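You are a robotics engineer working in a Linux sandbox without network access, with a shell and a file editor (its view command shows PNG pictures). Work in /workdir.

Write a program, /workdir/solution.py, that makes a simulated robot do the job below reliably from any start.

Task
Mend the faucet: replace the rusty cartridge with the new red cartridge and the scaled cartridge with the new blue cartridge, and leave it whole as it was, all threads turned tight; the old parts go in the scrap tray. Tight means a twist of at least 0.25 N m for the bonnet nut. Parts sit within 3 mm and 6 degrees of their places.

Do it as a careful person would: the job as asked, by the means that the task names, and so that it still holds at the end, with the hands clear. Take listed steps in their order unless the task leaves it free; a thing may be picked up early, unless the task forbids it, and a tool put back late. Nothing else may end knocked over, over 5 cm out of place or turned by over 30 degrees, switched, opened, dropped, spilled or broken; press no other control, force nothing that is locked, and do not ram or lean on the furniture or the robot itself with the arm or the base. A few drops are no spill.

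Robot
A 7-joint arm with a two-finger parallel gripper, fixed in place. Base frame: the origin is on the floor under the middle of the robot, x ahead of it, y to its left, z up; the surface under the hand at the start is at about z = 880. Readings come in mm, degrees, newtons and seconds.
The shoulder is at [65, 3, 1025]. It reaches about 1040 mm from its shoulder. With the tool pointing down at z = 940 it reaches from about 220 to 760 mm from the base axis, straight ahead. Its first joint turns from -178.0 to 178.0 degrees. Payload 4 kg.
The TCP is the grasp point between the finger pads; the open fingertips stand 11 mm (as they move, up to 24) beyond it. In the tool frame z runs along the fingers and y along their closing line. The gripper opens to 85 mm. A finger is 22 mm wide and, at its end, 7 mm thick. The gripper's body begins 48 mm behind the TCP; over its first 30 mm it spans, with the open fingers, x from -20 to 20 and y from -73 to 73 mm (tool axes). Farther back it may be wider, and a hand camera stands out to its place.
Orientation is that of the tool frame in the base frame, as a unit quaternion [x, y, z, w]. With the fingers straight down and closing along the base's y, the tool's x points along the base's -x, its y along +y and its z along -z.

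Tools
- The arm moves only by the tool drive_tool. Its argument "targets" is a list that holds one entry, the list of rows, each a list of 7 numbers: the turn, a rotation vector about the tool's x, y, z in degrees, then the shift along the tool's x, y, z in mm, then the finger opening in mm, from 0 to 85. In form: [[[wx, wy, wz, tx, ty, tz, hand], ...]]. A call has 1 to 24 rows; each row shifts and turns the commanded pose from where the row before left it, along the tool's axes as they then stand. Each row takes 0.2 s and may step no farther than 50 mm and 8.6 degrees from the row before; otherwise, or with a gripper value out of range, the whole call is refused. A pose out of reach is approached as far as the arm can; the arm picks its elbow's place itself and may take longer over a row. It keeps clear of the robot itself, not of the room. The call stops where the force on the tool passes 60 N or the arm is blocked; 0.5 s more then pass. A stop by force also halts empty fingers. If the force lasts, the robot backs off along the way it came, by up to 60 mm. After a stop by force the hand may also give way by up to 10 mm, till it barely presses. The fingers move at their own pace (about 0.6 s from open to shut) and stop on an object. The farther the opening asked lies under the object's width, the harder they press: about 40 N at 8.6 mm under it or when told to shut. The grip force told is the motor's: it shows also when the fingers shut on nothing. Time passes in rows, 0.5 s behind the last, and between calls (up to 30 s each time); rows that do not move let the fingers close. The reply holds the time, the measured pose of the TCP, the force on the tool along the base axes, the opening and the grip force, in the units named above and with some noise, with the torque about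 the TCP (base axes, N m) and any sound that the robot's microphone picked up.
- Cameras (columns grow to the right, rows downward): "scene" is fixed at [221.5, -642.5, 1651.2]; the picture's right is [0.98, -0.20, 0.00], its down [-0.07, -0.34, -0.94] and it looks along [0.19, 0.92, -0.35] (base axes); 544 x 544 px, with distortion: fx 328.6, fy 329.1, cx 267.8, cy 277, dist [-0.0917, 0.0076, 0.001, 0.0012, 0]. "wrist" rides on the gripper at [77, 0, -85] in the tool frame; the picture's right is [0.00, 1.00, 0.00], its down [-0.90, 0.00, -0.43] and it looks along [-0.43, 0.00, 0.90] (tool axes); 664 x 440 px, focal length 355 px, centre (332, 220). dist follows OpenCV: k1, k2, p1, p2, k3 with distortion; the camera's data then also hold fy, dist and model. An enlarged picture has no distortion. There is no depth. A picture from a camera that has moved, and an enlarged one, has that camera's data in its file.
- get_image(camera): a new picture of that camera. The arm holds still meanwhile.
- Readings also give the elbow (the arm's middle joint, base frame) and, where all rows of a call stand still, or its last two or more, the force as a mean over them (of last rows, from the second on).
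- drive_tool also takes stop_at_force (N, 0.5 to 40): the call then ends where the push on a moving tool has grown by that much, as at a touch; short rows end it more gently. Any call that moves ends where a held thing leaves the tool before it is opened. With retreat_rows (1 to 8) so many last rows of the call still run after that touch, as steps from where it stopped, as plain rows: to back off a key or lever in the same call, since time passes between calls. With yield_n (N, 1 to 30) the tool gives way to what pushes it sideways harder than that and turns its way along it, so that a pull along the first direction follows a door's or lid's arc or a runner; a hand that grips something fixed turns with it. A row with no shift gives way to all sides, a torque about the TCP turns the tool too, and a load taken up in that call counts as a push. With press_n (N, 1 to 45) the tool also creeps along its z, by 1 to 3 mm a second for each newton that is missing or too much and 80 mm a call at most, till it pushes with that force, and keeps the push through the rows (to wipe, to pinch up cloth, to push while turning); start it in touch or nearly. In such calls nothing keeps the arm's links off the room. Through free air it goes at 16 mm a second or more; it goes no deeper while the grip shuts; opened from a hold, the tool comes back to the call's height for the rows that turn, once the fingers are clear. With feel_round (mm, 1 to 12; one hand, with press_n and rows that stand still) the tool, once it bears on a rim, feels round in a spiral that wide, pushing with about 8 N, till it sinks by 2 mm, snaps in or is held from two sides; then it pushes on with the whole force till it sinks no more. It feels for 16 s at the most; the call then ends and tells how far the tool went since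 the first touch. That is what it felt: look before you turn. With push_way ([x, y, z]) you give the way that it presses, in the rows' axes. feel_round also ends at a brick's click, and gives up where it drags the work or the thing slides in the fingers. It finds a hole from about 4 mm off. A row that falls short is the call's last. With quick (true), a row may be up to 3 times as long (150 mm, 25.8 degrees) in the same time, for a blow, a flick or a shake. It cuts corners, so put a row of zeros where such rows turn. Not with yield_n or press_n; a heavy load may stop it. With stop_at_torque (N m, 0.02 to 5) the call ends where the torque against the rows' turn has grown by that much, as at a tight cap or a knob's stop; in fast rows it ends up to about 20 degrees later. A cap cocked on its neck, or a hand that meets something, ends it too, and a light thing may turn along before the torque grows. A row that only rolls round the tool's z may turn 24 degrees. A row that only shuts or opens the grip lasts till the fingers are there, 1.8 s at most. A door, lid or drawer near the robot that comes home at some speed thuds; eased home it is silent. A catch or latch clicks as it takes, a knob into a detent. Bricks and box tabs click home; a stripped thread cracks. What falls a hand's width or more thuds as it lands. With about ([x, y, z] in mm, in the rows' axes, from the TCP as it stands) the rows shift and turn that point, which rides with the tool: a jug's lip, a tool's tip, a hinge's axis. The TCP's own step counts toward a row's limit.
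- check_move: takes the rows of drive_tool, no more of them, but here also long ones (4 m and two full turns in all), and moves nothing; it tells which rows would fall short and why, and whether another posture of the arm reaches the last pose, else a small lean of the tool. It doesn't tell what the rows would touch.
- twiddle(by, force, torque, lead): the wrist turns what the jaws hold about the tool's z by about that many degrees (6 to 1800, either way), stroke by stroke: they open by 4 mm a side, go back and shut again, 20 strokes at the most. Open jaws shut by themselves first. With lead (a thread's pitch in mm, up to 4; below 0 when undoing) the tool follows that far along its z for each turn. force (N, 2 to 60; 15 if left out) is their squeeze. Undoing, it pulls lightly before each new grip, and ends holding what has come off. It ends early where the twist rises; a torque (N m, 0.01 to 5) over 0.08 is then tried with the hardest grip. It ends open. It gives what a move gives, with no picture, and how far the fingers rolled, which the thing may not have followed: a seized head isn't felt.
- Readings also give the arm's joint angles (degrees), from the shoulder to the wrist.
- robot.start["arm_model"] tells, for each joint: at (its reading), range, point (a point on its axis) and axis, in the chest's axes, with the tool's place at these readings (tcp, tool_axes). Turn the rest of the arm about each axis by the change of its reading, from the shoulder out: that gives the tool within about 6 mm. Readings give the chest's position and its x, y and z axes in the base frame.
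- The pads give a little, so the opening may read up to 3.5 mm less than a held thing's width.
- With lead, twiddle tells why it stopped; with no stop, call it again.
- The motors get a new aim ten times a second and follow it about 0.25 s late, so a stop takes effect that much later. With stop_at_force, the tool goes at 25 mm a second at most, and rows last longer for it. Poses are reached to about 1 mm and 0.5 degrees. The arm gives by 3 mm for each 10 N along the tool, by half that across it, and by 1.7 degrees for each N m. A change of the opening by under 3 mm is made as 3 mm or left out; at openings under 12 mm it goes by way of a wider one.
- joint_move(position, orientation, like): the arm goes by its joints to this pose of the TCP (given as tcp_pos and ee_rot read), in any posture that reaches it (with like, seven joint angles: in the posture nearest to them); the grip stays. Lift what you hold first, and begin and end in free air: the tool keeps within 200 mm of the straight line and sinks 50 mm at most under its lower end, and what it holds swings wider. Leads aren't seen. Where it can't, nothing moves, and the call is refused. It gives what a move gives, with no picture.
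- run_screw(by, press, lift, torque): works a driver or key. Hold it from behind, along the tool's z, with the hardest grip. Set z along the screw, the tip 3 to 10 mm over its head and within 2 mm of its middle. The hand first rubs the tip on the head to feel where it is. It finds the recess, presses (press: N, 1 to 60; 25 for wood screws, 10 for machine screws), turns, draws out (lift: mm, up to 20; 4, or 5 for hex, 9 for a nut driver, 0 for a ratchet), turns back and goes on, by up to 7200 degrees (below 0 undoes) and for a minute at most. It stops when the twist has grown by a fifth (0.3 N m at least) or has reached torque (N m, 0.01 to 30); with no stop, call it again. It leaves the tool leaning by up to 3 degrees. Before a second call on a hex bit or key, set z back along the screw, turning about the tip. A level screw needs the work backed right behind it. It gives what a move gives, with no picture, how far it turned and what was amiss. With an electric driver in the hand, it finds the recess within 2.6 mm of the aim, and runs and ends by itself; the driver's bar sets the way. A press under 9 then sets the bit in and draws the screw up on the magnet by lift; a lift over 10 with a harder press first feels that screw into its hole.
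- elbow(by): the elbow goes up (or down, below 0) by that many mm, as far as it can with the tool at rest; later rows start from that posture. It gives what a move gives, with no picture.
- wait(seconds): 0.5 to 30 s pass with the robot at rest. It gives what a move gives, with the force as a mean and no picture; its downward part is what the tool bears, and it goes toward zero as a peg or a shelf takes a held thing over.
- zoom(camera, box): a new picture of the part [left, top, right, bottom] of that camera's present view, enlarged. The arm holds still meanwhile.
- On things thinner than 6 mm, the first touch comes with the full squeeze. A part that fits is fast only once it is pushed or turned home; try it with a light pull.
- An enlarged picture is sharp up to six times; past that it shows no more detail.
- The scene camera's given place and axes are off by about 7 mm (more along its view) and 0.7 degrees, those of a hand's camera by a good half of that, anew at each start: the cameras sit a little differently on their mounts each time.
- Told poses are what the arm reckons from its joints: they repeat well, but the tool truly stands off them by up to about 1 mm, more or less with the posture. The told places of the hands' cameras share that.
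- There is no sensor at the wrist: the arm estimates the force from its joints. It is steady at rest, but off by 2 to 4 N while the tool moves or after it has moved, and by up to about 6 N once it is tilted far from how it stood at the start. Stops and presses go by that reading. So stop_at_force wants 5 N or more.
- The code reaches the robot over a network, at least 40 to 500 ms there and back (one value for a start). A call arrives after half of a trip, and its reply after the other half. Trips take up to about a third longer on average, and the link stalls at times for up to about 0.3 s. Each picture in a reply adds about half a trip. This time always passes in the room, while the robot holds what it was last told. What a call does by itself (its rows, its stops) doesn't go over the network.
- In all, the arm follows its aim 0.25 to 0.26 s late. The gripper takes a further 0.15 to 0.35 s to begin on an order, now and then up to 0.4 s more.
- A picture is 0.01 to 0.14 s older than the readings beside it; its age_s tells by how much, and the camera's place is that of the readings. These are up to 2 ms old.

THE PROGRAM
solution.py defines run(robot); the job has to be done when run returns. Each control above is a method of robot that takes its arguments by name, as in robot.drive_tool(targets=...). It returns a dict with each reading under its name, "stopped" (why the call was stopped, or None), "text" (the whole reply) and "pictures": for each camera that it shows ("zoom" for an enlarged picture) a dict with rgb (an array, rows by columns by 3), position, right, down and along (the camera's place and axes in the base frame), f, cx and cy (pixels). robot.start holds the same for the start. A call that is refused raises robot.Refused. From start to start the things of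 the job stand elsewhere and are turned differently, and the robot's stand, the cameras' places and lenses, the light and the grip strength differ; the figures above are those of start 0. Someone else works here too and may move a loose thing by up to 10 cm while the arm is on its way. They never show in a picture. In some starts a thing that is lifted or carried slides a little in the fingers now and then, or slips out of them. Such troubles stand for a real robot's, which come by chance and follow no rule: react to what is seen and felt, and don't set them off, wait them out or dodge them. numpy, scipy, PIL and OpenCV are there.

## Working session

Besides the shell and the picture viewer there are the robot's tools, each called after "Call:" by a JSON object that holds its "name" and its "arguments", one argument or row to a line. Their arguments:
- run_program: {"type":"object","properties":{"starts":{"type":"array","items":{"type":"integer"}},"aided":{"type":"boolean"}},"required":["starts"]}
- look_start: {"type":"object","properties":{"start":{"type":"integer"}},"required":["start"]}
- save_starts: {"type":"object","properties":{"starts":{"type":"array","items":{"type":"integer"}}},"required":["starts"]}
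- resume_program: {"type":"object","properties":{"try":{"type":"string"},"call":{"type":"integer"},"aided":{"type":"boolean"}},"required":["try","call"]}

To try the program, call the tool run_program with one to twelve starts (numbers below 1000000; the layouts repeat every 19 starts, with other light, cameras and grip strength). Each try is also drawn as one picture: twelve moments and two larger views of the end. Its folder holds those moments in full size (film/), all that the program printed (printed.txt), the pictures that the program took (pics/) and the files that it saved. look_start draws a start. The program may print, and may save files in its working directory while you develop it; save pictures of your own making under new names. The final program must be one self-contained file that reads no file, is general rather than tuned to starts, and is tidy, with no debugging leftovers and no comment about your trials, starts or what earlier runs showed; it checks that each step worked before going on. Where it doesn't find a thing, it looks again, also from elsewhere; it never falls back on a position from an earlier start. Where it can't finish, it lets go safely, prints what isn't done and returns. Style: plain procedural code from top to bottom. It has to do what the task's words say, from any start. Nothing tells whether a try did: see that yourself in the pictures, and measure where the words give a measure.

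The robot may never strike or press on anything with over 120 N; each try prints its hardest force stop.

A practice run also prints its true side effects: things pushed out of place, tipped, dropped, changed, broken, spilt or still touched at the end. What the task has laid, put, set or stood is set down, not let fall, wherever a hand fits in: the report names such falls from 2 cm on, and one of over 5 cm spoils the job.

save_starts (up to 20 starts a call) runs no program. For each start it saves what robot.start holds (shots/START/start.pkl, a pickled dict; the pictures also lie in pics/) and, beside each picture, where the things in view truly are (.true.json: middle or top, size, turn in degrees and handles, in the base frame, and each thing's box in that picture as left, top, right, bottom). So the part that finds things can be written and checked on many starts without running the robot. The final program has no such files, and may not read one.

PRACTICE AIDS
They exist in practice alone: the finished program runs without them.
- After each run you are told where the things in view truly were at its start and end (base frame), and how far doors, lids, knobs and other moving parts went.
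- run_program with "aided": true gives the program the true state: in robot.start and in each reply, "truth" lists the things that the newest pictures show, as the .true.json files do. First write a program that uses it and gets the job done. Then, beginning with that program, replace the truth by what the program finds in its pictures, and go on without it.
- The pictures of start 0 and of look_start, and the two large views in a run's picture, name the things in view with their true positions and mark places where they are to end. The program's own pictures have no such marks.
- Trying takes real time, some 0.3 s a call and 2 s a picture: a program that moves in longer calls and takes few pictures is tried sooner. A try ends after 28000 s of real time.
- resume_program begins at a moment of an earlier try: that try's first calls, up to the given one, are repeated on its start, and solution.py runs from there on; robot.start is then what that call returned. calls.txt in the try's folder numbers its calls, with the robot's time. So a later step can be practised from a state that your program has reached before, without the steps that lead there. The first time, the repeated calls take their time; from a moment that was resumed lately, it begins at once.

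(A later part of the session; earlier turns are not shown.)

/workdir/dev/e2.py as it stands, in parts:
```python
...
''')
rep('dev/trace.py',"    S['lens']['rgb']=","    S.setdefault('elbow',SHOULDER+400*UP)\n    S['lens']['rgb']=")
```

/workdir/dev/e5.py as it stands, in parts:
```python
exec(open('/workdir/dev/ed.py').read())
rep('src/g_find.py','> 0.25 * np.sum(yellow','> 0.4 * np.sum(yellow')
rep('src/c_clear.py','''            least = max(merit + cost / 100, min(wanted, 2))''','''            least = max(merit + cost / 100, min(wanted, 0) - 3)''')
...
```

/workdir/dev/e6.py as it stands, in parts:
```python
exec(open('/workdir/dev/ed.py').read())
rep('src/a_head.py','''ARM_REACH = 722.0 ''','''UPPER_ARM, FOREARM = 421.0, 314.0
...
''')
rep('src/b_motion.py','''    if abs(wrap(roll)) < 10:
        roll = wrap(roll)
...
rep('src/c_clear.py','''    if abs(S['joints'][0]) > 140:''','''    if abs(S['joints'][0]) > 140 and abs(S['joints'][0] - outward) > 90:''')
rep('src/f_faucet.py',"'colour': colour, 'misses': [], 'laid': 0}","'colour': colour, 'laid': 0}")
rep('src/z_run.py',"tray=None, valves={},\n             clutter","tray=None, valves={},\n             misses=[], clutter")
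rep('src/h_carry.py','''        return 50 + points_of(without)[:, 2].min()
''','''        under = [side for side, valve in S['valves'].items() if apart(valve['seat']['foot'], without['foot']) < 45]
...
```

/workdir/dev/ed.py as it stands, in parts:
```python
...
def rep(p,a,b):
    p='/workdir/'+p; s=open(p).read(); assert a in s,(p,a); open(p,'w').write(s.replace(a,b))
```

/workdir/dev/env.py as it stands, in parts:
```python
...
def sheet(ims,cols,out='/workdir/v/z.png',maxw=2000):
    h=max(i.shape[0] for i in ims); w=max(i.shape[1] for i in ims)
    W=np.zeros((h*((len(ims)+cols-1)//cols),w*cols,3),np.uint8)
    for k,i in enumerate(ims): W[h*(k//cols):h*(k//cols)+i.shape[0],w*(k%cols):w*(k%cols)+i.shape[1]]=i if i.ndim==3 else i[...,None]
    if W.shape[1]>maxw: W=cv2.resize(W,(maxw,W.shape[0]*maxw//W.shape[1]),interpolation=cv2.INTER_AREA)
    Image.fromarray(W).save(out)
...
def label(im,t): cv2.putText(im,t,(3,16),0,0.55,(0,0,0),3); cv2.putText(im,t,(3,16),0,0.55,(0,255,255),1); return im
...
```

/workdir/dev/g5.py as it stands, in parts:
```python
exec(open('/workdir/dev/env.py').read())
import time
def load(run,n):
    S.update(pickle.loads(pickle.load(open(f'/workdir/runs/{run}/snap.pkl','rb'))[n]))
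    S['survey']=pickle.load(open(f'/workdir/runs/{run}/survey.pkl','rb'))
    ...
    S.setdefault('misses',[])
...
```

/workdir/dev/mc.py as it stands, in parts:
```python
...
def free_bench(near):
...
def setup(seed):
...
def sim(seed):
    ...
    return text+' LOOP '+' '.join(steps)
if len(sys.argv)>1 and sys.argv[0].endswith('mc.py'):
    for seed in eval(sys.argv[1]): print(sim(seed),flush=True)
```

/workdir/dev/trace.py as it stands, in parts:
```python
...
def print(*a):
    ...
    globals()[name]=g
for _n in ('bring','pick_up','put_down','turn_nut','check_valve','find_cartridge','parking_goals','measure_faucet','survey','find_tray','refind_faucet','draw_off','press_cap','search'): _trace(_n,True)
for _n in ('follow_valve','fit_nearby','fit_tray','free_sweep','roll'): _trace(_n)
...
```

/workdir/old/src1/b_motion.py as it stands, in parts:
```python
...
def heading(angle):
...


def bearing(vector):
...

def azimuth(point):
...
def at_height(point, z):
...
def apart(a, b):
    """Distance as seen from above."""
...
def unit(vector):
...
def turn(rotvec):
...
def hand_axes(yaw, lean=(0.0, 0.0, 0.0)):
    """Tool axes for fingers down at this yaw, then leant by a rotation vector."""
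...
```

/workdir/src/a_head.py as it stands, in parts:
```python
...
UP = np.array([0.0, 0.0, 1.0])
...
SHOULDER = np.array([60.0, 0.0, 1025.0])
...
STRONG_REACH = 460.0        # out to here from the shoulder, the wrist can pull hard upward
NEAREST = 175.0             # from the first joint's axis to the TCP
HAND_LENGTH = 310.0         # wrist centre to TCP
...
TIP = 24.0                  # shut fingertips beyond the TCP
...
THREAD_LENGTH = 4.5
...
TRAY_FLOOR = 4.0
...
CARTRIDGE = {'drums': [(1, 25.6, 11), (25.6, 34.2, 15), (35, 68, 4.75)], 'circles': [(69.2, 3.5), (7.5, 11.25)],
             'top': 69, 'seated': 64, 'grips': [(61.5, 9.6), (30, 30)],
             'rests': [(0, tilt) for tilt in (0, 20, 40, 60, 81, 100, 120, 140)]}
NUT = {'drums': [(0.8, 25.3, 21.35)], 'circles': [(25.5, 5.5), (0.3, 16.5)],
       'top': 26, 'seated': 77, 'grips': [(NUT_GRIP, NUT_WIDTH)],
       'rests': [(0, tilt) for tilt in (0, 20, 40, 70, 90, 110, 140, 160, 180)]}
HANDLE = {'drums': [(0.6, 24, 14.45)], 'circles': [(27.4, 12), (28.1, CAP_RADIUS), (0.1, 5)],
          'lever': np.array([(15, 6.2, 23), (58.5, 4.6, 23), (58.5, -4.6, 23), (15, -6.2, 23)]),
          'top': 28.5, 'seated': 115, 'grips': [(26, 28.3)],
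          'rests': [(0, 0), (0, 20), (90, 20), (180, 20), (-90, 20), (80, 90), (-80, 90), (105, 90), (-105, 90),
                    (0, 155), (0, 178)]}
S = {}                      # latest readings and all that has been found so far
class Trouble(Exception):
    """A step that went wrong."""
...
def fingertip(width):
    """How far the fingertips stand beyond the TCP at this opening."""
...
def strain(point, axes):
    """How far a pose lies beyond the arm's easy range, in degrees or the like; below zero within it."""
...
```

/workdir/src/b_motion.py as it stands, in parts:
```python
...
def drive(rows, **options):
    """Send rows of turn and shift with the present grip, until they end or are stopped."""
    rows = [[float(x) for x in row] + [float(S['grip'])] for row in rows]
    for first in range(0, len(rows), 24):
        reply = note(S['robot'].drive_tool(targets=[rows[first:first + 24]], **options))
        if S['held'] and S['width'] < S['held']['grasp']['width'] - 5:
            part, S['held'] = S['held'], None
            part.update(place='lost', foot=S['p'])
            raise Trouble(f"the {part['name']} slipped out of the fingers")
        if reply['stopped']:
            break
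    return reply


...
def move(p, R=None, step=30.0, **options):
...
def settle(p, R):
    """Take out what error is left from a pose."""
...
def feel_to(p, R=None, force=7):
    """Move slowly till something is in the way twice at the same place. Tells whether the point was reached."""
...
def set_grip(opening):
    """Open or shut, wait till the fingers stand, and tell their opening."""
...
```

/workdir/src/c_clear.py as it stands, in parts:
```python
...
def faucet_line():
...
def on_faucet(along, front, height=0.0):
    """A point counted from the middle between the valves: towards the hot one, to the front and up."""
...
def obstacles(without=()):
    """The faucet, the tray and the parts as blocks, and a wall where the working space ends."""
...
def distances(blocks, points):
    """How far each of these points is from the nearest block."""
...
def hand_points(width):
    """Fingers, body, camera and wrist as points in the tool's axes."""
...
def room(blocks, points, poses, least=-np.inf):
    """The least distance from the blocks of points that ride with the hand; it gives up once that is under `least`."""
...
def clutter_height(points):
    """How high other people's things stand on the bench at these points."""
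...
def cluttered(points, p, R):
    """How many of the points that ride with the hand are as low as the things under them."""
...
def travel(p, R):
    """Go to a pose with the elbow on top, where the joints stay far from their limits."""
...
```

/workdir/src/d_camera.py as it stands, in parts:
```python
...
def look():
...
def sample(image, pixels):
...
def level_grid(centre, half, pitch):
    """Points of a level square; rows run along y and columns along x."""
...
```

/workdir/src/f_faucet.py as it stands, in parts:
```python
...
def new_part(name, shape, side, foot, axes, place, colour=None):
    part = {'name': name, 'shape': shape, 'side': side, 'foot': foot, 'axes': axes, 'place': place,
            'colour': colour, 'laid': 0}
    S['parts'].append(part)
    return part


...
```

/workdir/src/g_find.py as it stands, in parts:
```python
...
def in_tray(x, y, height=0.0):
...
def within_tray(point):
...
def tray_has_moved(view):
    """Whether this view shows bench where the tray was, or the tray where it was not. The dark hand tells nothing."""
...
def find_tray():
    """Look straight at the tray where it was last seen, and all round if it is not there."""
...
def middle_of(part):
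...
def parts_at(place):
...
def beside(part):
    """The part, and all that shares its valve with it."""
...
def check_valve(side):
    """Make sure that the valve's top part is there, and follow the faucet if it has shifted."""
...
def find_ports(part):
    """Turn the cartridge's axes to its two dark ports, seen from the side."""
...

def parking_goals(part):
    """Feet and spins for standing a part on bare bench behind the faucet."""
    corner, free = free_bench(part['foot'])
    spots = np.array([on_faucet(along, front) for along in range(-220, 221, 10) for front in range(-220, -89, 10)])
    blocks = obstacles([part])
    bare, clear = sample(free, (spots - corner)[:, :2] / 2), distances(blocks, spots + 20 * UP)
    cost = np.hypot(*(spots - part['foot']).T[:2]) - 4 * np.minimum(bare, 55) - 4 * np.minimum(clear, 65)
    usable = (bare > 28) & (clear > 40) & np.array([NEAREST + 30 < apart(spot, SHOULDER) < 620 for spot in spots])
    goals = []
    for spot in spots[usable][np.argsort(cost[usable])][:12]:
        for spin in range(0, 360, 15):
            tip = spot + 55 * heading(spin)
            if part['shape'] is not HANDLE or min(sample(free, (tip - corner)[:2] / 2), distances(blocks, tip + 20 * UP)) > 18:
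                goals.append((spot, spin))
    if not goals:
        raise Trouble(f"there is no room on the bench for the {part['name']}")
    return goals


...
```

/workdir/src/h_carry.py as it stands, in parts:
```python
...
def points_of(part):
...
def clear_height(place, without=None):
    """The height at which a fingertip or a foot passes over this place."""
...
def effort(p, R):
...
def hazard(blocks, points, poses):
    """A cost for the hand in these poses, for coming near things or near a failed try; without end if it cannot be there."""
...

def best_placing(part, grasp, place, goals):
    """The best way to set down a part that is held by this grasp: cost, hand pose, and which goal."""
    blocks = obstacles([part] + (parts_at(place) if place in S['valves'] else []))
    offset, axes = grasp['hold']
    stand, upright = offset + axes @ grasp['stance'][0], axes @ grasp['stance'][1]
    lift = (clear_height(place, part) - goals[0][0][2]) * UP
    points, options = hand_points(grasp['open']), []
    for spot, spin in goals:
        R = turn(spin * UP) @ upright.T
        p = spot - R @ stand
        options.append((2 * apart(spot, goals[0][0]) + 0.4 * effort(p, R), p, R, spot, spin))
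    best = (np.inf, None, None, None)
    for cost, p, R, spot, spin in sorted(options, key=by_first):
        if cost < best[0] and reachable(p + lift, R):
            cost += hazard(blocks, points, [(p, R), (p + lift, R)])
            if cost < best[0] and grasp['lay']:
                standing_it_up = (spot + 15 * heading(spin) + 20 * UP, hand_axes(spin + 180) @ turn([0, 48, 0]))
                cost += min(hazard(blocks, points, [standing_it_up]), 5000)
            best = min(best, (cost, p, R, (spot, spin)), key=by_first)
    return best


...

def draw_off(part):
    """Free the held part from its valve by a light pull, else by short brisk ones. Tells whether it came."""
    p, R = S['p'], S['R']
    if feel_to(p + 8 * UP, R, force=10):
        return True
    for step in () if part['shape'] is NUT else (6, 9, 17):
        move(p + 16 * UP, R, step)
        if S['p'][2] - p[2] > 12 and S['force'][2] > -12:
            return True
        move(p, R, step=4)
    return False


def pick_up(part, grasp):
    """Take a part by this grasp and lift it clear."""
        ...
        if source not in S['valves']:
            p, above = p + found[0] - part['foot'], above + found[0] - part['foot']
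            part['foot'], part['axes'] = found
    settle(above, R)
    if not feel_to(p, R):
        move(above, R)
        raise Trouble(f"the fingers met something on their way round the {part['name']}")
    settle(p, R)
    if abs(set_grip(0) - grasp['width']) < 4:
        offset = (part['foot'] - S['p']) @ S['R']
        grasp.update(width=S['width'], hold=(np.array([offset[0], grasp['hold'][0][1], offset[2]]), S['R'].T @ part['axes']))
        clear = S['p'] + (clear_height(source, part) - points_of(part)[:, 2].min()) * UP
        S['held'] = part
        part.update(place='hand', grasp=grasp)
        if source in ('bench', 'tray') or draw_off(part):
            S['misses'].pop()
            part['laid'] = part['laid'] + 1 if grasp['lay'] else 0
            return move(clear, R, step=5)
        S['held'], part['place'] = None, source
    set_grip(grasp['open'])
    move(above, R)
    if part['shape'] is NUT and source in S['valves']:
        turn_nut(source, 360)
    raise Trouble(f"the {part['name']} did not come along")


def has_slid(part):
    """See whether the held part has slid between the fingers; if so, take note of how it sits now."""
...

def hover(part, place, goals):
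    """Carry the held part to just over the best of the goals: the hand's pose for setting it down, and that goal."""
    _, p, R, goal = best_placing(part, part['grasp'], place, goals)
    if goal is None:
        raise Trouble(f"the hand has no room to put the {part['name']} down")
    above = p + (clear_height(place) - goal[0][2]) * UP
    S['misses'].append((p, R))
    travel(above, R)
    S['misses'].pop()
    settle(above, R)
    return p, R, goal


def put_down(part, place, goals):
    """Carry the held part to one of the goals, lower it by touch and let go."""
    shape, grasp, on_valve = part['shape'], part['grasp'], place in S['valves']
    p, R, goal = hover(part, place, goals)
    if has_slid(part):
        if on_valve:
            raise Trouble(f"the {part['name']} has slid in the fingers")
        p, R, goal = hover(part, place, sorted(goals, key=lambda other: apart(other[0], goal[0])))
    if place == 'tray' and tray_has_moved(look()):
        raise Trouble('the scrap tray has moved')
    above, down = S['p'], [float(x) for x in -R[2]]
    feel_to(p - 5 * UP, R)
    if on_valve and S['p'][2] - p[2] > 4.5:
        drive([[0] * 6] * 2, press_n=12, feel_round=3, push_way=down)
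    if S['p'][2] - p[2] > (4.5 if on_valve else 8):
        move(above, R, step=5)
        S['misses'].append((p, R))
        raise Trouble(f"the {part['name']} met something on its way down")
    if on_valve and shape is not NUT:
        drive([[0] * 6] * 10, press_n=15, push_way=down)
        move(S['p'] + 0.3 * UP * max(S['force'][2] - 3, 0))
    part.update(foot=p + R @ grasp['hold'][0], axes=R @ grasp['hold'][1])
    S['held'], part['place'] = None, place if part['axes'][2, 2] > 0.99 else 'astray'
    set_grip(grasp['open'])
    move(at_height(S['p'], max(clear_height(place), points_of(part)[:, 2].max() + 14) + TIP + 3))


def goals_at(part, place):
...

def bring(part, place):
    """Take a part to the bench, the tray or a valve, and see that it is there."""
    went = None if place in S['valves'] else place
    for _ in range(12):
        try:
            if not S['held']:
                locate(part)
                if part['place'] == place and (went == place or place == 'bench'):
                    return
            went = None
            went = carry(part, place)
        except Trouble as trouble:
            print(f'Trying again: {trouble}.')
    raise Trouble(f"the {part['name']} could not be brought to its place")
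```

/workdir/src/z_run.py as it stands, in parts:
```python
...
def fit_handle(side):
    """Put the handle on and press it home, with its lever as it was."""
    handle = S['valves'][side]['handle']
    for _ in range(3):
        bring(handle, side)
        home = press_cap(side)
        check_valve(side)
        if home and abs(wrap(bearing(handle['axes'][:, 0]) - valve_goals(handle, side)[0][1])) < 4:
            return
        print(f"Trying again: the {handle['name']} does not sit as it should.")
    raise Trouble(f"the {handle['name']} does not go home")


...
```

```bash
cd /workdir && cp -r src old/src_037 && cat > /tmp/e.py <<'E'
exec(open('/workdir/dev/ed.py').read())
rep('src/b_motion.py',"if S['held'] and S['width'] < S['held']['grasp']['width'] - 5:","if S['held'] and (S['width'] < 4 or 'left the tool' in (reply['stopped'] or '')):")
rep('src/f_faucet.py',"'laid': 0}","'tries': 0}")
s=open('src/g_find.py').read()
s=s[:s.index('def parking_goals')]+'''def bench_goals(part, lying):
    """Costs, spots and spins for a part on bare bench behind the faucet: to stand, or to lie open to a leaning hand."""
    corner, free = free_bench(part['foot'])
    pitch = 20 if lying else 10
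    spots = np.array([on_faucet(along, front) for along in range(-220, 221, pitch) for front in range(-220, -89, pitch)])
    blocks, points = obstacles([part]), hand_points(85 if part['shape'] is HANDLE else 60)
    bare, clear = sample(free, (spots - corner)[:, :2] / 2), distances(blocks, spots + 20 * UP)
    costs = np.hypot(*(spots - part['foot']).T[:2]) + 4 * np.maximum(55 - bare, 0) + 4 * np.maximum(65 - clear, 0)
    usable = (bare > 28 + 15 * lying) & (clear > 40 + 15 * lying)
    usable &= [NEAREST + 30 < apart(spot, SHOULDER) < 620 for spot in spots]
    goals = []
    for cost, spot in zip(costs[usable], spots[usable]):
        for spin in range(0, 360, 15):
            tip = spot + 55 * heading(spin)
            if lying:
                p, R = spot + 15 * heading(spin) + 20 * UP, hand_axes(spin + 180) @ turn([0, 48, 0])
                goals.append((cost + min(hazard(blocks, points, [(p, R), (p + 70 * UP, R)]), 5000), spot, spin))
            elif part['shape'] is not HANDLE or min(sample(free, (tip - corner)[:2] / 2), distances(blocks, tip + 20 * UP)) > 18:
                goals.append((2 * cost, spot, spin))
    if not goals:
        raise Trouble(f"there is no room on the bench for the {part['name']}")
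    return [(cost - min(costs[usable]) * (2 - lying), spot, spin) for cost, spot, spin in sorted(goals, key=by_first)]


def tray_goals(part):
    """Costs, spots and spins for standing a part in the tray, clear of the walls and of what is in it."""
    spots = [in_tray(x, y, TRAY_FLOOR) for x in (-18, 0, 18) for y in (-36, 0, 36)]
    spots = [spot for spot in spots if all(apart(spot, other['foot']) > 50 for other in parts_at('tray') if other is not part)]
    return sorted([(2 * apart(spot, SHOULDER), spot, spin) for spot in spots for spin in range(0, 360, 20)], key=by_first)


def valve_goals(part, side):
    """Costs, spots and spins for a part on its valve: the lever outward, the ports across, the nut on its thread."""
    shape, line = part['shape'], faucet_line()
    foot = at_height(S['valves'][side]['seat']['foot'], S['bench'] + shape['seated'])
    if shape is HANDLE:
        return [(0, foot, line if side == 'hot' else line + 180)]
    if shape is CARTRIDGE:
        return [(0, foot, line + 90), (0, foot, line - 90)]
    return [(0, foot + THREAD_LENGTH * UP, spin) for spin in range(0, 360, 15)]


'''
s=s.replace("""                goals.append((2 * cost, spot, spin))""","""                goals.append((cost, spot, spin))""").replace("""    return [(cost - min(costs[usable]) * (2 - lying), spot, spin) for cost, spot, spin in sorted(goals, key=by_first)]""","""    return sorted(goals, key=by_first)""")
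s=s.replace("costs = np.hypot(*(spots - part['foot']).T[:2]) + 4 * np.maximum(55 - bare, 0) + 4 * np.maximum(65 - clear, 0)","costs = 2 * np.hypot(*(spots - part['foot']).T[:2]) + 8 * np.maximum(55 - bare, 0) + 8 * np.maximum(65 - clear, 0)")
open('src/g_find.py','w').write(s)
rep('src/z_run.py',"valve_goals(handle, side)[0][1]","valve_goals(handle, side)[0][2]")
s=open('src/h_carry.py').read()
a,b=s.index('def best_placing'),s.index('def draw_off')
s=s[:a]+'''def best_placing(part, grasp, place, goals, limit=np.inf):
    """The best way, under this cost, to set down a part that is held by this grasp: cost, hand pose and spot."""
    blocks = obstacles([part] + (parts_at(place) if place in S['valves'] else []))
    offset, axes = grasp['hold']
    stand, upright = offset + axes @ grasp['stance'][0], axes @ grasp['stance'][1]
    points, best = hand_points(grasp['open']), (limit, None, None, None)
    for cost, spot, spin in goals:
        if cost >= best[0]:
            break
        R = turn(spin * UP) @ upright.T
        p = spot - R @ stand
        cost += 0.4 * effort(p, R)
        if cost < best[0]:
            cost += hazard(blocks, points, [(p, R), (p + (clear_height(place, part) - spot[2]) * UP, R)])
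            best = min(best, (cost, p, R, spot), key=by_first)
    return best


def approaches(part):
    """Tool axes for gripping a part, each with the direction that is to end upward: its own z, or else another."""
    axes = part['axes']
    axis, twists = axes[:, 2], range(0, 360, 15)
    if abs(axis[2]) < 0.7:
        frames = [hand_axes(bearing(axis) + twist) for twist in twists]
    else:
        frames = [axes @ turn([0 if axis[2] > 0 else 180, 0, 0]) @ hand_axes(twist) for twist in twists]
    for frame in frames:
        ups = [axis]
        if abs(axis[2]) < 0.7:
            ups.append(unit(UP - axis * axis[2]))
        elif axis[2] < 0:
            ups = [-axis]
            if part['shape'] is not HANDLE or abs(frame[:, 1] @ axes[:, 0]) > 0.99:
                ups += [frame[:, 0], -frame[:, 0]]
        for pitch in range(-60, 61, 12):
            R = frame @ turn([0, pitch, 0])
            yield from ((R, up) for up in ups if min(-R[2, 2], -R[:, 2] @ up) > 0.48 and abs(R[:, 1] @ up) < 0.25)


def grasps(part, lay):
    """Ways to grip a part and then to lay it down, or else to stand it up, each with a cost."""
    shape, foot, axes = part['shape'], part['foot'], part['axes']
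    points, tilted = points_of(part), abs(axes[2, 2]) < 0.7
    for R, up in approaches(part):
        line = R[:, 1]
        along_axis, along_lever = abs(line @ axes[:, 2]), abs(line @ axes[:, 0]) * (shape is HANDLE)
        across = max(along_axis, along_lever) < 0.3
        skewed = not across and max(along_axis, along_lever) < 0.97
        if lay != (up @ axes[:, 2] < 0.5) or (skewed and not lay):
            continue
        stance = (np.zeros(3), np.eye(3))
        if lay:
            spot = points.mean(0) + ((points - points.mean(0)) @ up).min() * up
            level = axes[:, 2] if abs(up @ axes[:, 2]) < 0.5 else axes[:, 1]
            stance = ((spot - foot) @ axes, axes.T @ np.column_stack([level, np.cross(up, level), up]))
        leans = np.degrees(np.arccos(np.clip([-R[2, 2], -R[:, 2] @ up], -1, 1)))
        cost = 15 * leans.sum() + 20 * np.ptp(leans) + 2000 * abs(line[2]) + 1500 * skewed
        cost += 1150 * (along_axis + along_lever) if across else 1000
        cost += 4000 * (lay and up[2] > 0.9 and not tilted)
        for index, (height, width) in enumerate(shape['grips']):
            p = foot + (20 if along_lever > 0.7 and tilted else height) * axes[:, 2]
            if not across:
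                span = ((points - p) @ line)[np.abs((points - p) @ R[:, 0]) < 18]
                p, width = p + (span.min() + span.max()) / 2 * line, np.ptp(span)
            tips = np.array([(x, y, fingertip(width) - 0.5) for x in (-11, 11) for y in (-width / 2, width / 2)]) @ R.T
            for way in (UP, up):
                p = p + way * max((points @ way).min() + 1 - ((p + tips) @ way).min(), 0)
            grasp = {'p': p, 'R': R, 'hold': ((foot - p) @ R, R.T @ axes), 'stance': stance, 'width': width,
                     'plain': across and not (index or lay), 'skewed': skewed, 'lay': lay}
            if shape is HANDLE and part['place'] in S['valves']:
                cost += 12 * max(apart(p - HAND_LENGTH * R[:, 2], SHOULDER) - STRONG_REACH, 0)
            for slack in (17, 8):
                yield cost + 600 * index + 60 * (17 - slack) + effort(p, R), dict(grasp, open=min(width + slack, 85))


def best_grasp(part, place, goals, limit):
    """The plainest grasp, under this cost, that has room both here and at the goal, or None."""
    blocks, best = obstacles(beside(part)), (limit, None)
    top = max(points_of(part)[:, 2].max() + 14, clear_height(part['place'], part))
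    for cost, grasp in sorted(grasps(part, place == 'aside'), key=by_first):
        p, R = grasp['p'], grasp['R']
        if cost + goals[0][0] >= best[0] or not (grasp['plain'] or {place, part['place']}.isdisjoint(S['valves'])):
            continue
        grasp['above'] = above = at_height(p, top + TIP + 3)
        cost += hazard(blocks, hand_points(grasp['open']), [(p, R), ((p + above) / 2, R), (above, R)])
        if cost < best[0]:
            cost += 100 * np.clip(10 - room(blocks, hand_points(grasp['width']), [(p + 80 * UP, R)]), 0, 15)
            more, there, _, _ = best_placing(part, grasp, place, goals, best[0] - cost)
            if there is not None:
                best = (cost + more, grasp)
    return best[1]


'''+s[b:]
open('src/h_carry.py','w').write(s)
f='src/h_carry.py'
rep(f,"""    if abs(set_grip(0) - grasp['width']) < 4:
""","""    if (4 if grasp['skewed'] else grasp['width'] - 4) < set_grip(0) < grasp['width'] + 4:
""")
rep(f,"""            part['laid'] = part['laid'] + 1 if grasp['lay'] else 0
""","")
s=open(f).read()
a,b=s.index('def hover'),s.index('def bring')
s=s[:a]+'''def hover(part, place, goals):
    """Carry the held part to just over the best of the goals: the hand's pose for setting it down, and the spot."""
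    _, p, R, spot = best_placing(part, part['grasp'], place, goals)
    if spot is None:
        raise Trouble(f"the hand has no room to put the {part['name']} down")
    above = p + (clear_height(place) - spot[2]) * UP
    S['misses'].append((p, R))
    travel(above, R)
    S['misses'].pop()
    settle(above, R)
    return p, R, spot


def put_down(part, place, goals):
    """Carry the held part to one of the goals, lower it by touch and let go."""
    shape, grasp, on_valve = part['shape'], part['grasp'], place in S['valves']
    p, R, spot = hover(part, place, goals)
    if not grasp['lay'] and (has_slid(part) or abs(S['width'] - grasp['width']) > 5):
        if on_valve:
            raise Trouble(f"the {part['name']} has slid in the fingers")
        p, R, spot = hover(part, place, sorted([(5 * apart(goal[1], spot), *goal[1:]) for goal in goals], key=by_first))
    if place == 'tray' and tray_has_moved(look()):
        raise Trouble('the scrap tray has moved')
    above, down = S['p'], [float(x) for x in -R[2]]
    feel_to(p - 5 * UP, R)
    if on_valve and S['p'][2] - p[2] > 4.5:
        drive([[0] * 6] * 2, press_n=12, feel_round=3, push_way=down)
    short = S['p'][2] - p[2] > (4.5 if on_valve else 8)
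    if short and (on_valve or place == 'tray'):
        move(above, R, step=5)
        S['misses'].append((p, R))
        raise Trouble(f"the {part['name']} met something on its way down")
    if on_valve and shape is not NUT:
        drive([[0] * 6] * 10, press_n=15, push_way=down)
        move(S['p'] + 0.3 * UP * max(S['force'][2] - 3, 0))
    part.update(foot=p + R @ grasp['hold'][0], axes=R @ grasp['hold'][1])
    S['held'], part['place'] = None, 'astray' if short or grasp['lay'] else place
    set_grip(grasp['open'])
    move(at_height(S['p'], max(clear_height(place), points_of(part)[:, 2].max() + 14) + TIP + 3))


def goals_at(part, place):
    if place in ('bench', 'aside'):
        return bench_goals(part, place == 'aside')
    if place == 'tray':
        find_tray()
        return tray_goals(part)
    check_valve(place)
    if part['shape'] is CARTRIDGE:
        find_ports(part)
    return valve_goals(part, place)


def stages(part, place):
    """Where a part may go next on its way to a place, the best first, each with the most that a grasp may cost."""
    if part['place'] == 'astray':
        part['tries'] += 1
        return [('bench', 3000 + 2000 * part['tries']), ('aside', np.inf)]
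    part['tries'] = 0
    direct = part['place'] == 'bench' if place in S['valves'] else place == 'tray'
    return [(place, np.inf)] * direct + [('bench', np.inf)]


def carry(part, place):
    """Take a part one stage nearer to its place: straight there, else by way of the bench. Tells where it went."""
    if S['held']:
        goal = 'aside' if part['grasp']['lay'] else 'bench' if place in S['valves'] else place
        put_down(part, goal, goals_at(part, goal))
        return goal
    for goal, limit in stages(part, place):
        goals = goals_at(part, goal)
        grasp = best_grasp(part, goal, goals, limit)
        if grasp:
            pick_up(part, grasp)
            put_down(part, goal, goals)
            return goal
    if place == 'tray' and within_tray(middle_of(part)):
        part['place'] = place
        return place
    raise Trouble(f"the hand has no room to take the {part['name']}")


'''+s[b:]
open(f,'w').write(s)
rep('dev/trace.py',"'parking_goals'","'bench_goals'")
s=open('dev/mc.py').read()
a,b=s.index('def sim'),s.index('if len(sys.argv)')
s=s[:a]+'''def sim(seed,verbose=False):
    part,text=setup(seed); steps=[]; t=time.process_time(); part['tries']=0
    for k in range(6):
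        g=None
        for place,limit in stages(part,'bench'):
            try: goals=bench_goals(part,place=='aside')
            except Trouble: return text+' NOPARK'
            g=best_grasp(part,place,goals,limit)
            if g: break
        if not g:
            steps.append('none')
            if steps[-2:]==['none']*2: return text+' FAIL '+' '.join(steps)+' cpu%.0f'%(time.process_time()-t)
            continue
        pts=hand_points(g['open']); cl=cluttered(pts,g['p'],g['R']); rm=room(obstacles([part]),pts,[(g['p'],g['R'])])
        c,p,R,spot=best_placing(part,g,place,goals)
        steps.append('%s(w%.0f r%.0f c%d/%d l%.0f)'%('skew' if g['skewed'] else 'lay' if g['lay'] else 'up',g['width'],min(rm,99),cl,cluttered(pts,p,R),np.degrees(np.arccos(-g['R'][2,2]))))
        if verbose: print(steps[-1],g['p'],g['R'][:,2],'->',c,p,R[:,2],(spot-on_faucet(0,0))@turn(faucet_line()*UP),goals[0][0])
        part.update(foot=p+R@g['hold'][0],axes=R@g['hold'][1])
        part['place']='astray'; S['p'],S['R']=p+100*UP,hand_axes(azimuth(p))
        if part['axes'][2,2]>0.99: return text+' ok '+' '.join(steps)+' cpu%.0f'%(time.process_time()-t)
    return text+' LOOP '+' '.join(steps)
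'''+s[b:]
open('dev/mc.py','w').write(s)
E
python3 /tmp/e.py; cat > dev/mc.sh <<'E'
#!/bin/bash
# mc.sh "seeds expr" seconds
cd /workdir
OMP_NUM_THREADS=1 timeout ${2:-540} python3 dev/mc.py "list($1)[0::2]" > /tmp/mc0.txt 2>&1 &
OMP_NUM_THREADS=1 timeout ${2:-540} python3 dev/mc.py "list($1)[1::2]" > /tmp/mc1.txt 2>&1; wait
E
bash dev/mc.sh "[0,4,6,16,24,26,30,44,56,62,9,15,23,25,29,31,43,51,63]"; cat /tmp/mc?.txt
```

```text
0 29 cold handle tilt180 along -149 front -92 dir 128 r 261 ok lay(w28 r16 c0/0 l0) lay(w73 r53 c0/0 l48) up(w73 r97 c4/0 l36) cpu4
6 23 cold handle tilt180 along -147 front -80 dir -2 r 277 ok lay(w73 r6 c0/0 l0) lay(w73 r23 c0/0 l48) up(w73 r53 c0/0 l48) cpu3
24 22 scaled cartridge tilt102 along -89 front -86 dir 136 r 363 ok skew(w66 r4 c0/0 l12) up(w10 r32 c0/0 l48) cpu1
30 18 blue cartridge tilt81 along 29 front 84 dir 33 r 576 ok skew(w44 r10 c0/0 l12) up(w10 r44 c0/0 l48) cpu1
56 22 hot bonnet nut tilt180 along -195 front -22 dir 136 r 226 ok lay(w43 r5 c2/0 l48) up(w43 r54 c1/0 l48) cpu1
9 23 cold handle tilt180 along -97 front -102 dir -133 r 355 ok lay(w73 r5 c0/0 l36) up(w73 r92 c1/0 l36) cpu2
23 11 hot bonnet nut tilt90 along -40 front -92 dir 123 r 377 ok lay(w43 r3 c0/0 l0) up(w43 r46 c0/0 l48) cpu1
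29 33 cold bonnet nut tilt90 along -164 front -20 dir 137 r 261 ok skew(w48 r16 c0/0 l12) up(w43 r17 c0/0 l48) cpu1
43 24 blue cartridge tilt102 along -170 front -2 dir 95 r 317 ok lay(w70 r14 c0/0 l12) up(w10 r11 c0/0 l36) cpu1
63 23 cold handle tilt90 along -207 front -222 dir 110 r 271 ok lay(w28 r99 c0/0 l0) up(w73 r37 c0/0 l48) cpu2
4 26 scaled cartridge tilt81 along -202 front -5 dir -9 r 307 ok lay(w10 r11 c0/0 l12) up(w10 r13 c0/0 l36) cpu0
16 24 cold handle tilt180 along 106 front -140 dir 109 r 536 ok lay(w28 r20 c0/0 l0) lay(w73 r24 c0/0 l48) up(w73 r58 c0/0 l48) cpu3
26 29 cold handle tilt180 along -84 front 86 dir 127 r 404 FAIL none none cpu3
44 26 scaled cartridge tilt81 along -211 front 79 dir 31 r 362 ok up(w30 r11 c3/0 l24) cpu0
62 23 cold handle tilt180 along -144 front -92 dir 180 r 313 ok skew(w55 r16 c0/0 l0) lay(w73 r23 c0/0 l48) up(w73 r53 c0/0 l48) cpu3
15 33 scaled cartridge tilt81 along 3 front 68 dir -31 r 433 ok skew(w66 r8 c68/0 l48) up(w10 r14 c0/0 l48) cpu1
25 24 cold handle tilt180 along 136 front -104 dir -102 r 577 ok lay(w28 r9 c0/0 l0) lay(w73 r16 c0/0 l48) up(w73 r58 c0/0 l48) cpu3
31 24 cold handle tilt90 along -182 front 47 dir 63 r 349 ok lay(w28 r5 c0/0 l0) up(w73 r37 c1/0 l48) cpu2
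51 22 cold handle tilt180 along -146 front -114 dir 84 r 293 ok lay(w28 r20 c0/0 l0) lay(w73 r36 c0/0 l48) up(w73 r61 c0/0 l48) cpu3
```

```bash
cd /workdir && bash dev/mc.sh "range(64,700)" 560; cat /tmp/mc?.txt | wc -l; cat /tmp/mc?.txt | grep -v " ok "; echo; cat /tmp/mc?.txt | grep " ok " | grep -E "c[0-9]{2,}/|/[0-9]{2,} l" | cut -c1-200; cat /tmp/mc?.txt | grep " ok " | awk -F'(' '{print NF-1}' | sort | uniq -c
```

```text
640
/workdir/dev/mc.py:47: RuntimeWarning: invalid value encountered in arccos
  steps.append('%s(w%.0f r%.0f c%d/%d l%.0f)'%('skew' if g['skewed'] else 'lay' if g['lay'] else 'up',g['width'],min(rm,99),cl,cluttered(pts,p,R),np.degrees(np.arccos(-g['R'][2,2]))))
174 22 hot handle tilt0 along 89 front 89 dir 56 r 509 FAIL none none cpu1
192 27 hot handle tilt180 along 216 front -42 dir 18 r 624 FAIL none none cpu2
266 22 hot handle tilt90 along 216 front -100 dir -129 r 635 FAIL none none cpu3
296 18 rusty cartridge tilt81 along 169 front -8 dir -106 r 691 FAIL none none cpu2
398 29 cold handle tilt0 along -152 front 22 dir 75 r 297 FAIL none none cpu1
474 21 hot bonnet nut tilt90 along 31 front -70 dir 10 r 436 FAIL none none cpu2
562 21 hot handle tilt90 along 73 front -86 dir 167 r 508 FAIL none none cpu3
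568 26 rusty cartridge tilt81 along 127 front 79 dir -144 r 642 LOOP lay(w30 r4 c0/0 l12) lay(w10 r20 c0/0 l0) lay(w10 r47 c0/0 l0) lay(w10 r47 c0/0 l0) lay(w10 r47 c0/0 l0) lay(w10 r47 c0/0 l0)
614 26 hot bonnet nut tilt0 along 176 front 27 dir 16 r 624 FAIL none none cpu1
97 18 hot bonnet nut tilt180 along 247 front 31 dir -52 r 756 FAIL none none cpu1
133 24 hot handle tilt90 along 193 front 65 dir 130 r 700 FAIL none none cpu3
/workdir/dev/mc.py:47: RuntimeWarning: invalid value encountered in arccos
  steps.append('%s(w%.0f r%.0f c%d/%d l%.0f)'%('skew' if g['skewed'] else 'lay' if g['lay'] else 'up',g['width'],min(rm,99),cl,cluttered(pts,p,R),np.degrees(np.arccos(-g['R'][2,2]))))
153 26 cold handle tilt0 along -91 front -76 dir 29 r 324 FAIL none none cpu1
161 33 cold bonnet nut tilt180 along -228 front -98 dir 82 r 162 FAIL none none cpu2
293 18 cold handle tilt180 along -113 front 109 dir -37 r 532 LOOP skew(w55 r41 c0/0 l0) lay(w28 r29 c0/0 l0) lay(w28 r29 c0/0 l0) lay(w28 r29 c0/0 l0) lay(w28 r29 c0/0 l0) lay(w28 r29 c0/0 l0)
295 20 hot handle tilt0 along 107 front -86 dir 13 r 520 FAIL none none cpu1
347 26 red cartridge tilt81 along -215 front -64 dir -94 r 289 LOOP lay(w10 r27 c2/0 l0) lay(w10 r31 c0/0 l0) lay(w10 r40 c0/0 l0) lay(w10 r31 c0/0 l0) lay(w10 r50 c0/0 l0) lay(w10 r47 c0/0 l0)
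367 26 rusty cartridge tilt102 along 305 front -18 dir -92 r 734 LOOP lay(w70 r14 c0/0 l12) lay(w10 r15 c0/0 l0) lay(w10 r41 c0/0 l0) lay(w10 r47 c0/0 l0) lay(w10 r47 c0/0 l0) lay(w10 r47 c0/0 l0)
417 20 hot bonnet nut tilt90 along 162 front -29 dir 88 r 596 FAIL none none cpu1
451 26 rusty cartridge tilt102 along 209 front -112 dir 126 r 612 LOOP lay(w30 r10 c0/0 l0) lay(w10 r37 c0/0 l0) lay(w10 r47 c0/0 l0) lay(w10 r47 c0/0 l0) lay(w10 r47 c0/0 l0) lay(w10 r47 c0/0 l0)
463 26 red cartridge tilt102 along -173 front 80 dir -39 r 412 LOOP lay(w30 r25 c0/0 l0) lay(w10 r41 c0/0 l0) lay(w10 r31 c0/0 l0) lay(w10 r50 c0/0 l0) lay(w10 r47 c0/0 l0) lay(w10 r47 c0/0 l0)
519 26 red cartridge tilt81 along -184 front 29 dir 14 r 335 LOOP lay(w30 r12 c0/0 l24) lay(w10 r49 c0/0 l0) lay(w10 r50 c0/0 l0) lay(w10 r47 c0/0 l0) lay(w10 r47 c0/0 l0) lay(w10 r47 c0/0 l0)
569 21 cold handle tilt180 along -248 front -221 dir 134 r 152 FAIL none none cpu3
597 26 cold bonnet nut tilt90 along -163 front 1 dir -9 r 339 FAIL none none cpu1
627 29 hot handle tilt0 along 170 front 11 dir -38 r 581 FAIL none none cpu1
635 26 red cartridge tilt81 along -214 front -60 dir -95 r 293 LOOP lay(w10 r18 c1/0 l12) lay(w10 r40 c0/0 l0) lay(w10 r31 c0/0 l0) lay(w10 r50 c0/0 l0) lay(w10 r47 c0/0 l0) lay(w10 r47 c0/0 l0)
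657 21 blue cartridge tilt102 along -237 front -194 dir -70 r 155 FAIL none none cpu2
681 26 rusty cartridge tilt102 along 286 front 6 dir -34 r 697 LOOP lay(w10 r6 c0/0 l12) lay(w10 r37 c0/0 l0) lay(w10 r47 c0/0 l0) lay(w10 r47 c0/0 l0) lay(w10 r47 c0/0 l0) lay(w10 r47 c0/0 l0)
695 18 hot bonnet nut tilt90 along 186 front 42 dir -19 r 700 FAIL none none cpu1

82 26 cold handle tilt90 along -31 front 125 dir 94 r 499 ok skew(w73 r12 c24/0 l12) up(w73 r15 c0/0 l48) cpu2
286 21 rusty cartridge tilt102 along -6 front 107 dir 48 r 479 ok lay(w10 r8 c49/0 l12) up(w10 r43 c0/0 l36) cpu1
348 20 cold handle tilt90 along -84 front 82 dir -126 r 422 ok skew(w63 r3 c34/0 l48) up(w73 r66 c0/0 l48) cpu2
65 20 cold bonnet nut tilt180 along 24 front 99 dir 45 r 502 ok lay(w43 r4 c17/0 l24) lay(w43 r55 c0/0 l48) up(w43 r20 c0/0 l48) cpu2
93 33 cold bonnet nut tilt90 along -20 front 82 dir 23 r 421 ok skew(w35 r8 c85/0 l48) up(w43 r17 c0/0 l48) cpu1
207 18 red cartridge tilt81 along 17 front 104 dir -68 r 625 ok lay(w30 r13 c10/0 l36) up(w10 r55 c0/0 l48) cpu1
225 29 cold handle tilt180 along -13 front 71 dir -9 r 439 ok skew(w71 r4 c99/1 l60) lay(w73 r99 c2/0 l36) up(w73 r97 c4/0 l36) cpu4
269 33 cold handle tilt90 along -75 front 125 dir 87 r 420 ok lay(w73 r27 c10/0 l0) up(w73 r37 c0/0 l48) cpu2
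303 22 cold bonnet nut tilt90 along 3 front -178 dir -58 r 440 ok up(w43 r82 c12/0 l36) cpu0
351 25 rusty cartridge tilt81 along 25 front 100 dir -41 r 494 ok lay(w70 r8 c10/0 l24) up(w10 r35 c0/0 l48) cpu1
445 20 cold handle tilt180 along -30 front 89 dir 170 r 463 ok lay(w73 r10 c12/0 l24) lay(w73 r27 c0/3 l48) up(w73 r19 c0/0 l48) cpu3
483 20 rusty cartridge tilt81 along 74 front 118 dir 164 r 580 ok lay(w70 r29 c17/0 l0) up(w10 r38 c0/0 l36) cpu1
669 29 hot bonnet nut tilt90 along 93 front -155 dir -99 r 484 ok up(w43 r13 c15/0 l36) cpu2
    184 1
    337 2
     87 3
```

```bash
cd /workdir && cat > dev/h4.py <<'E'
exec(open('/workdir/dev/mc.py').read())
ims=[]
for seed in eval(sys.argv[1]):
    part,text=setup(seed); blocks=obstacles([part]); top = max(points_of(part)[:, 2].max() + 14, clear_height(part['place'], part))
    best=(-99,None)
    for lay in (False,True):
      for cost,g in grasps(part,lay):
        p,R=g['p'],g['R']; above=at_height(p,top+TIP+3); pts=hand_points(g['open']); poses=[(p, R), ((p + above) / 2, R), (above, R)]
        if max(strain(*q) for q in poses)>0 or p[2] + (pts[pts[:, 2] < -20] @ R[2]).min()<S['bench']+3: continue
        rm=room(blocks,pts,poses)
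        if rm>best[0]: best=(rm,g)
    c=middle_of(part); grid=level_grid(at_height(c,S['bench']),150,0.75)
    im=np.full(grid.shape,255,np.uint8); im[clutter_height(grid)>4]=(255,220,200)
    for h,col in ((4,200),(25,160),(55,110),(85,60)): im[distances(blocks,grid+h*UP)<=0]=col
    def dot(P,col):
        for q in P: cv2.circle(im,tuple(((q-grid[0,0])[:2]/0.75).astype(int).tolist()),1,col,-1)
    dot(points_of(part),(255,0,0))
    if best[1]:
        g=best[1]; P=g['p']+hand_points(g['open'])@g['R'].T; dot(P[P[:,2]<S['bench']+65],(0,160,0)); dot(P[distances(blocks,P)<2],(0,0,255))
    ims.append(label(im[::-1].copy(),'%d %s %.1f'%(seed,part['name'][-12:],best[0])))
sheet(ims,5)
E
python3 dev/h4.py "[174,398,614,153,295,627,192,266,296,133,417,695,474,562,597]" && python3 - <<'E'
import sys; sys.argv=['x']
exec(open('/workdir/dev/mc.py').read())
print(sim(568,True)); print(sim(293,True))
E
```

```text
lay(w30 r4 c0/0 l12) [558.43 355.61 906.96] [ 0.13  0.16 -0.98] -> 5769.580812384086 [289.77 155.17 906.36] [ 0.35 -0.04 -0.93] [-140. -120.    0.] 5736.023247994533
lay(w10 r20 c0/0 l0) [260.81 162.93 904.33] [ 0.  0. -1.] -> 5071.985091307328 [263.78 140.34 904.33] [ 0.  0. -1.] [-140. -120.    0.] 5070.163444010416
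lay(w10 r47 c0/0 l0) [263.78 140.34 904.33] [ 0.  0. -1.] -> 5071.985091307328 [263.78 140.34 904.33] [ 0.  0. -1.] [-140. -120.    0.] 5070.163444010416
lay(w10 r47 c0/0 l0) [263.78 140.34 904.33] [ 0.  0. -1.] -> 5071.985091307326 [263.78 140.34 904.33] [ 0.  0. -1.] [-140. -120.    0.] 5070.163444010414
lay(w10 r47 c0/0 l0) [263.78 140.34 904.33] [ 0.  0. -1.] -> 5071.985091307321 [263.78 140.34 904.33] [ 0.  0. -1.] [-140. -120.    0.] 5070.16344401041
lay(w10 r47 c0/0 l0) [263.78 140.34 904.33] [ 0.  0. -1.] -> 5071.985091307304 [263.78 140.34 904.33] [ 0.  0. -1.] [-140. -120.    0.] 5070.163444010393
568 26 rusty cartridge tilt81 along 127 front 79 dir -144 r 642 LOOP lay(w30 r4 c0/0 l12) lay(w10 r20 c0/0 l0) lay(w10 r47 c0/0 l0) lay(w10 r47 c0/0 l0) lay(w10 r47 c0/0 l0) lay(w10 r47 c0/0 l0)
skew(w55 r41 c0/0 l0) [364.3  443.42 900.12] [-0. -0. -1.] -> 481.3038106054488 [289.03 227.55 900.12] [-0.  0. -1.] [-200. -100.    0.] 463.378118898907
lay(w28 r29 c0/0 l0) [289.03 240.49 903.72] [-0.  0. -1.] -> 47.94107316555531 [289.03 240.49 903.72] [-0.  0. -1.] [-200. -100.    0.] 36.50000000000003
lay(w28 r29 c0/0 l0) [289.03 240.49 903.72] [-0.  0. -1.] -> 47.94107316555511 [289.03 240.49 903.72] [-0.  0. -1.] [-200. -100.    0.] 36.49999999999978
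lay(w28 r29 c0/0 l0) [289.03 240.49 903.72] [-0.  0. -1.] -> 47.941073165554535 [289.03 240.49 903.72] [-0.  0. -1.] [-200. -100.    0.] 36.49999999999886
lay(w28 r29 c0/0 l0) [289.03 240.49 903.72] [-0.  0. -1.] -> 47.94107316555057 [289.03 240.49 903.72] [-0.  0. -1.] [-200. -100.    0.] 36.49999999999273
lay(w28 r29 c0/0 l0) [289.03 240.49 903.72] [-0.  0. -1.] -> 47.94107316552612 [289.03 240.49 903.72] [-0.  0. -1.] [-200. -100.    0.] 36.49999999995457
293 18 cold handle tilt180 along -113 front 109 dir -37 r 532 LOOP skew(w55 r41 c0/0 l0) lay(w28 r29 c0/0 l0) lay(w28 r29 c0/0 l0) lay(w28 r29 c0/0 l0) lay(w28 r29 c0/0 l0) lay(w28 r29 c0/0 l0)
```

View /workdir/v/z.png

```text
The path /workdir/v/z.png does not exist. Please provide a valid path.
```

```bash
cd /workdir && python3 dev/h4.py "[174,398,614,153,295,627,192,266,296,133,417,695,474,562,597]"; ls v/z.png
```

```text
v/z.png
```

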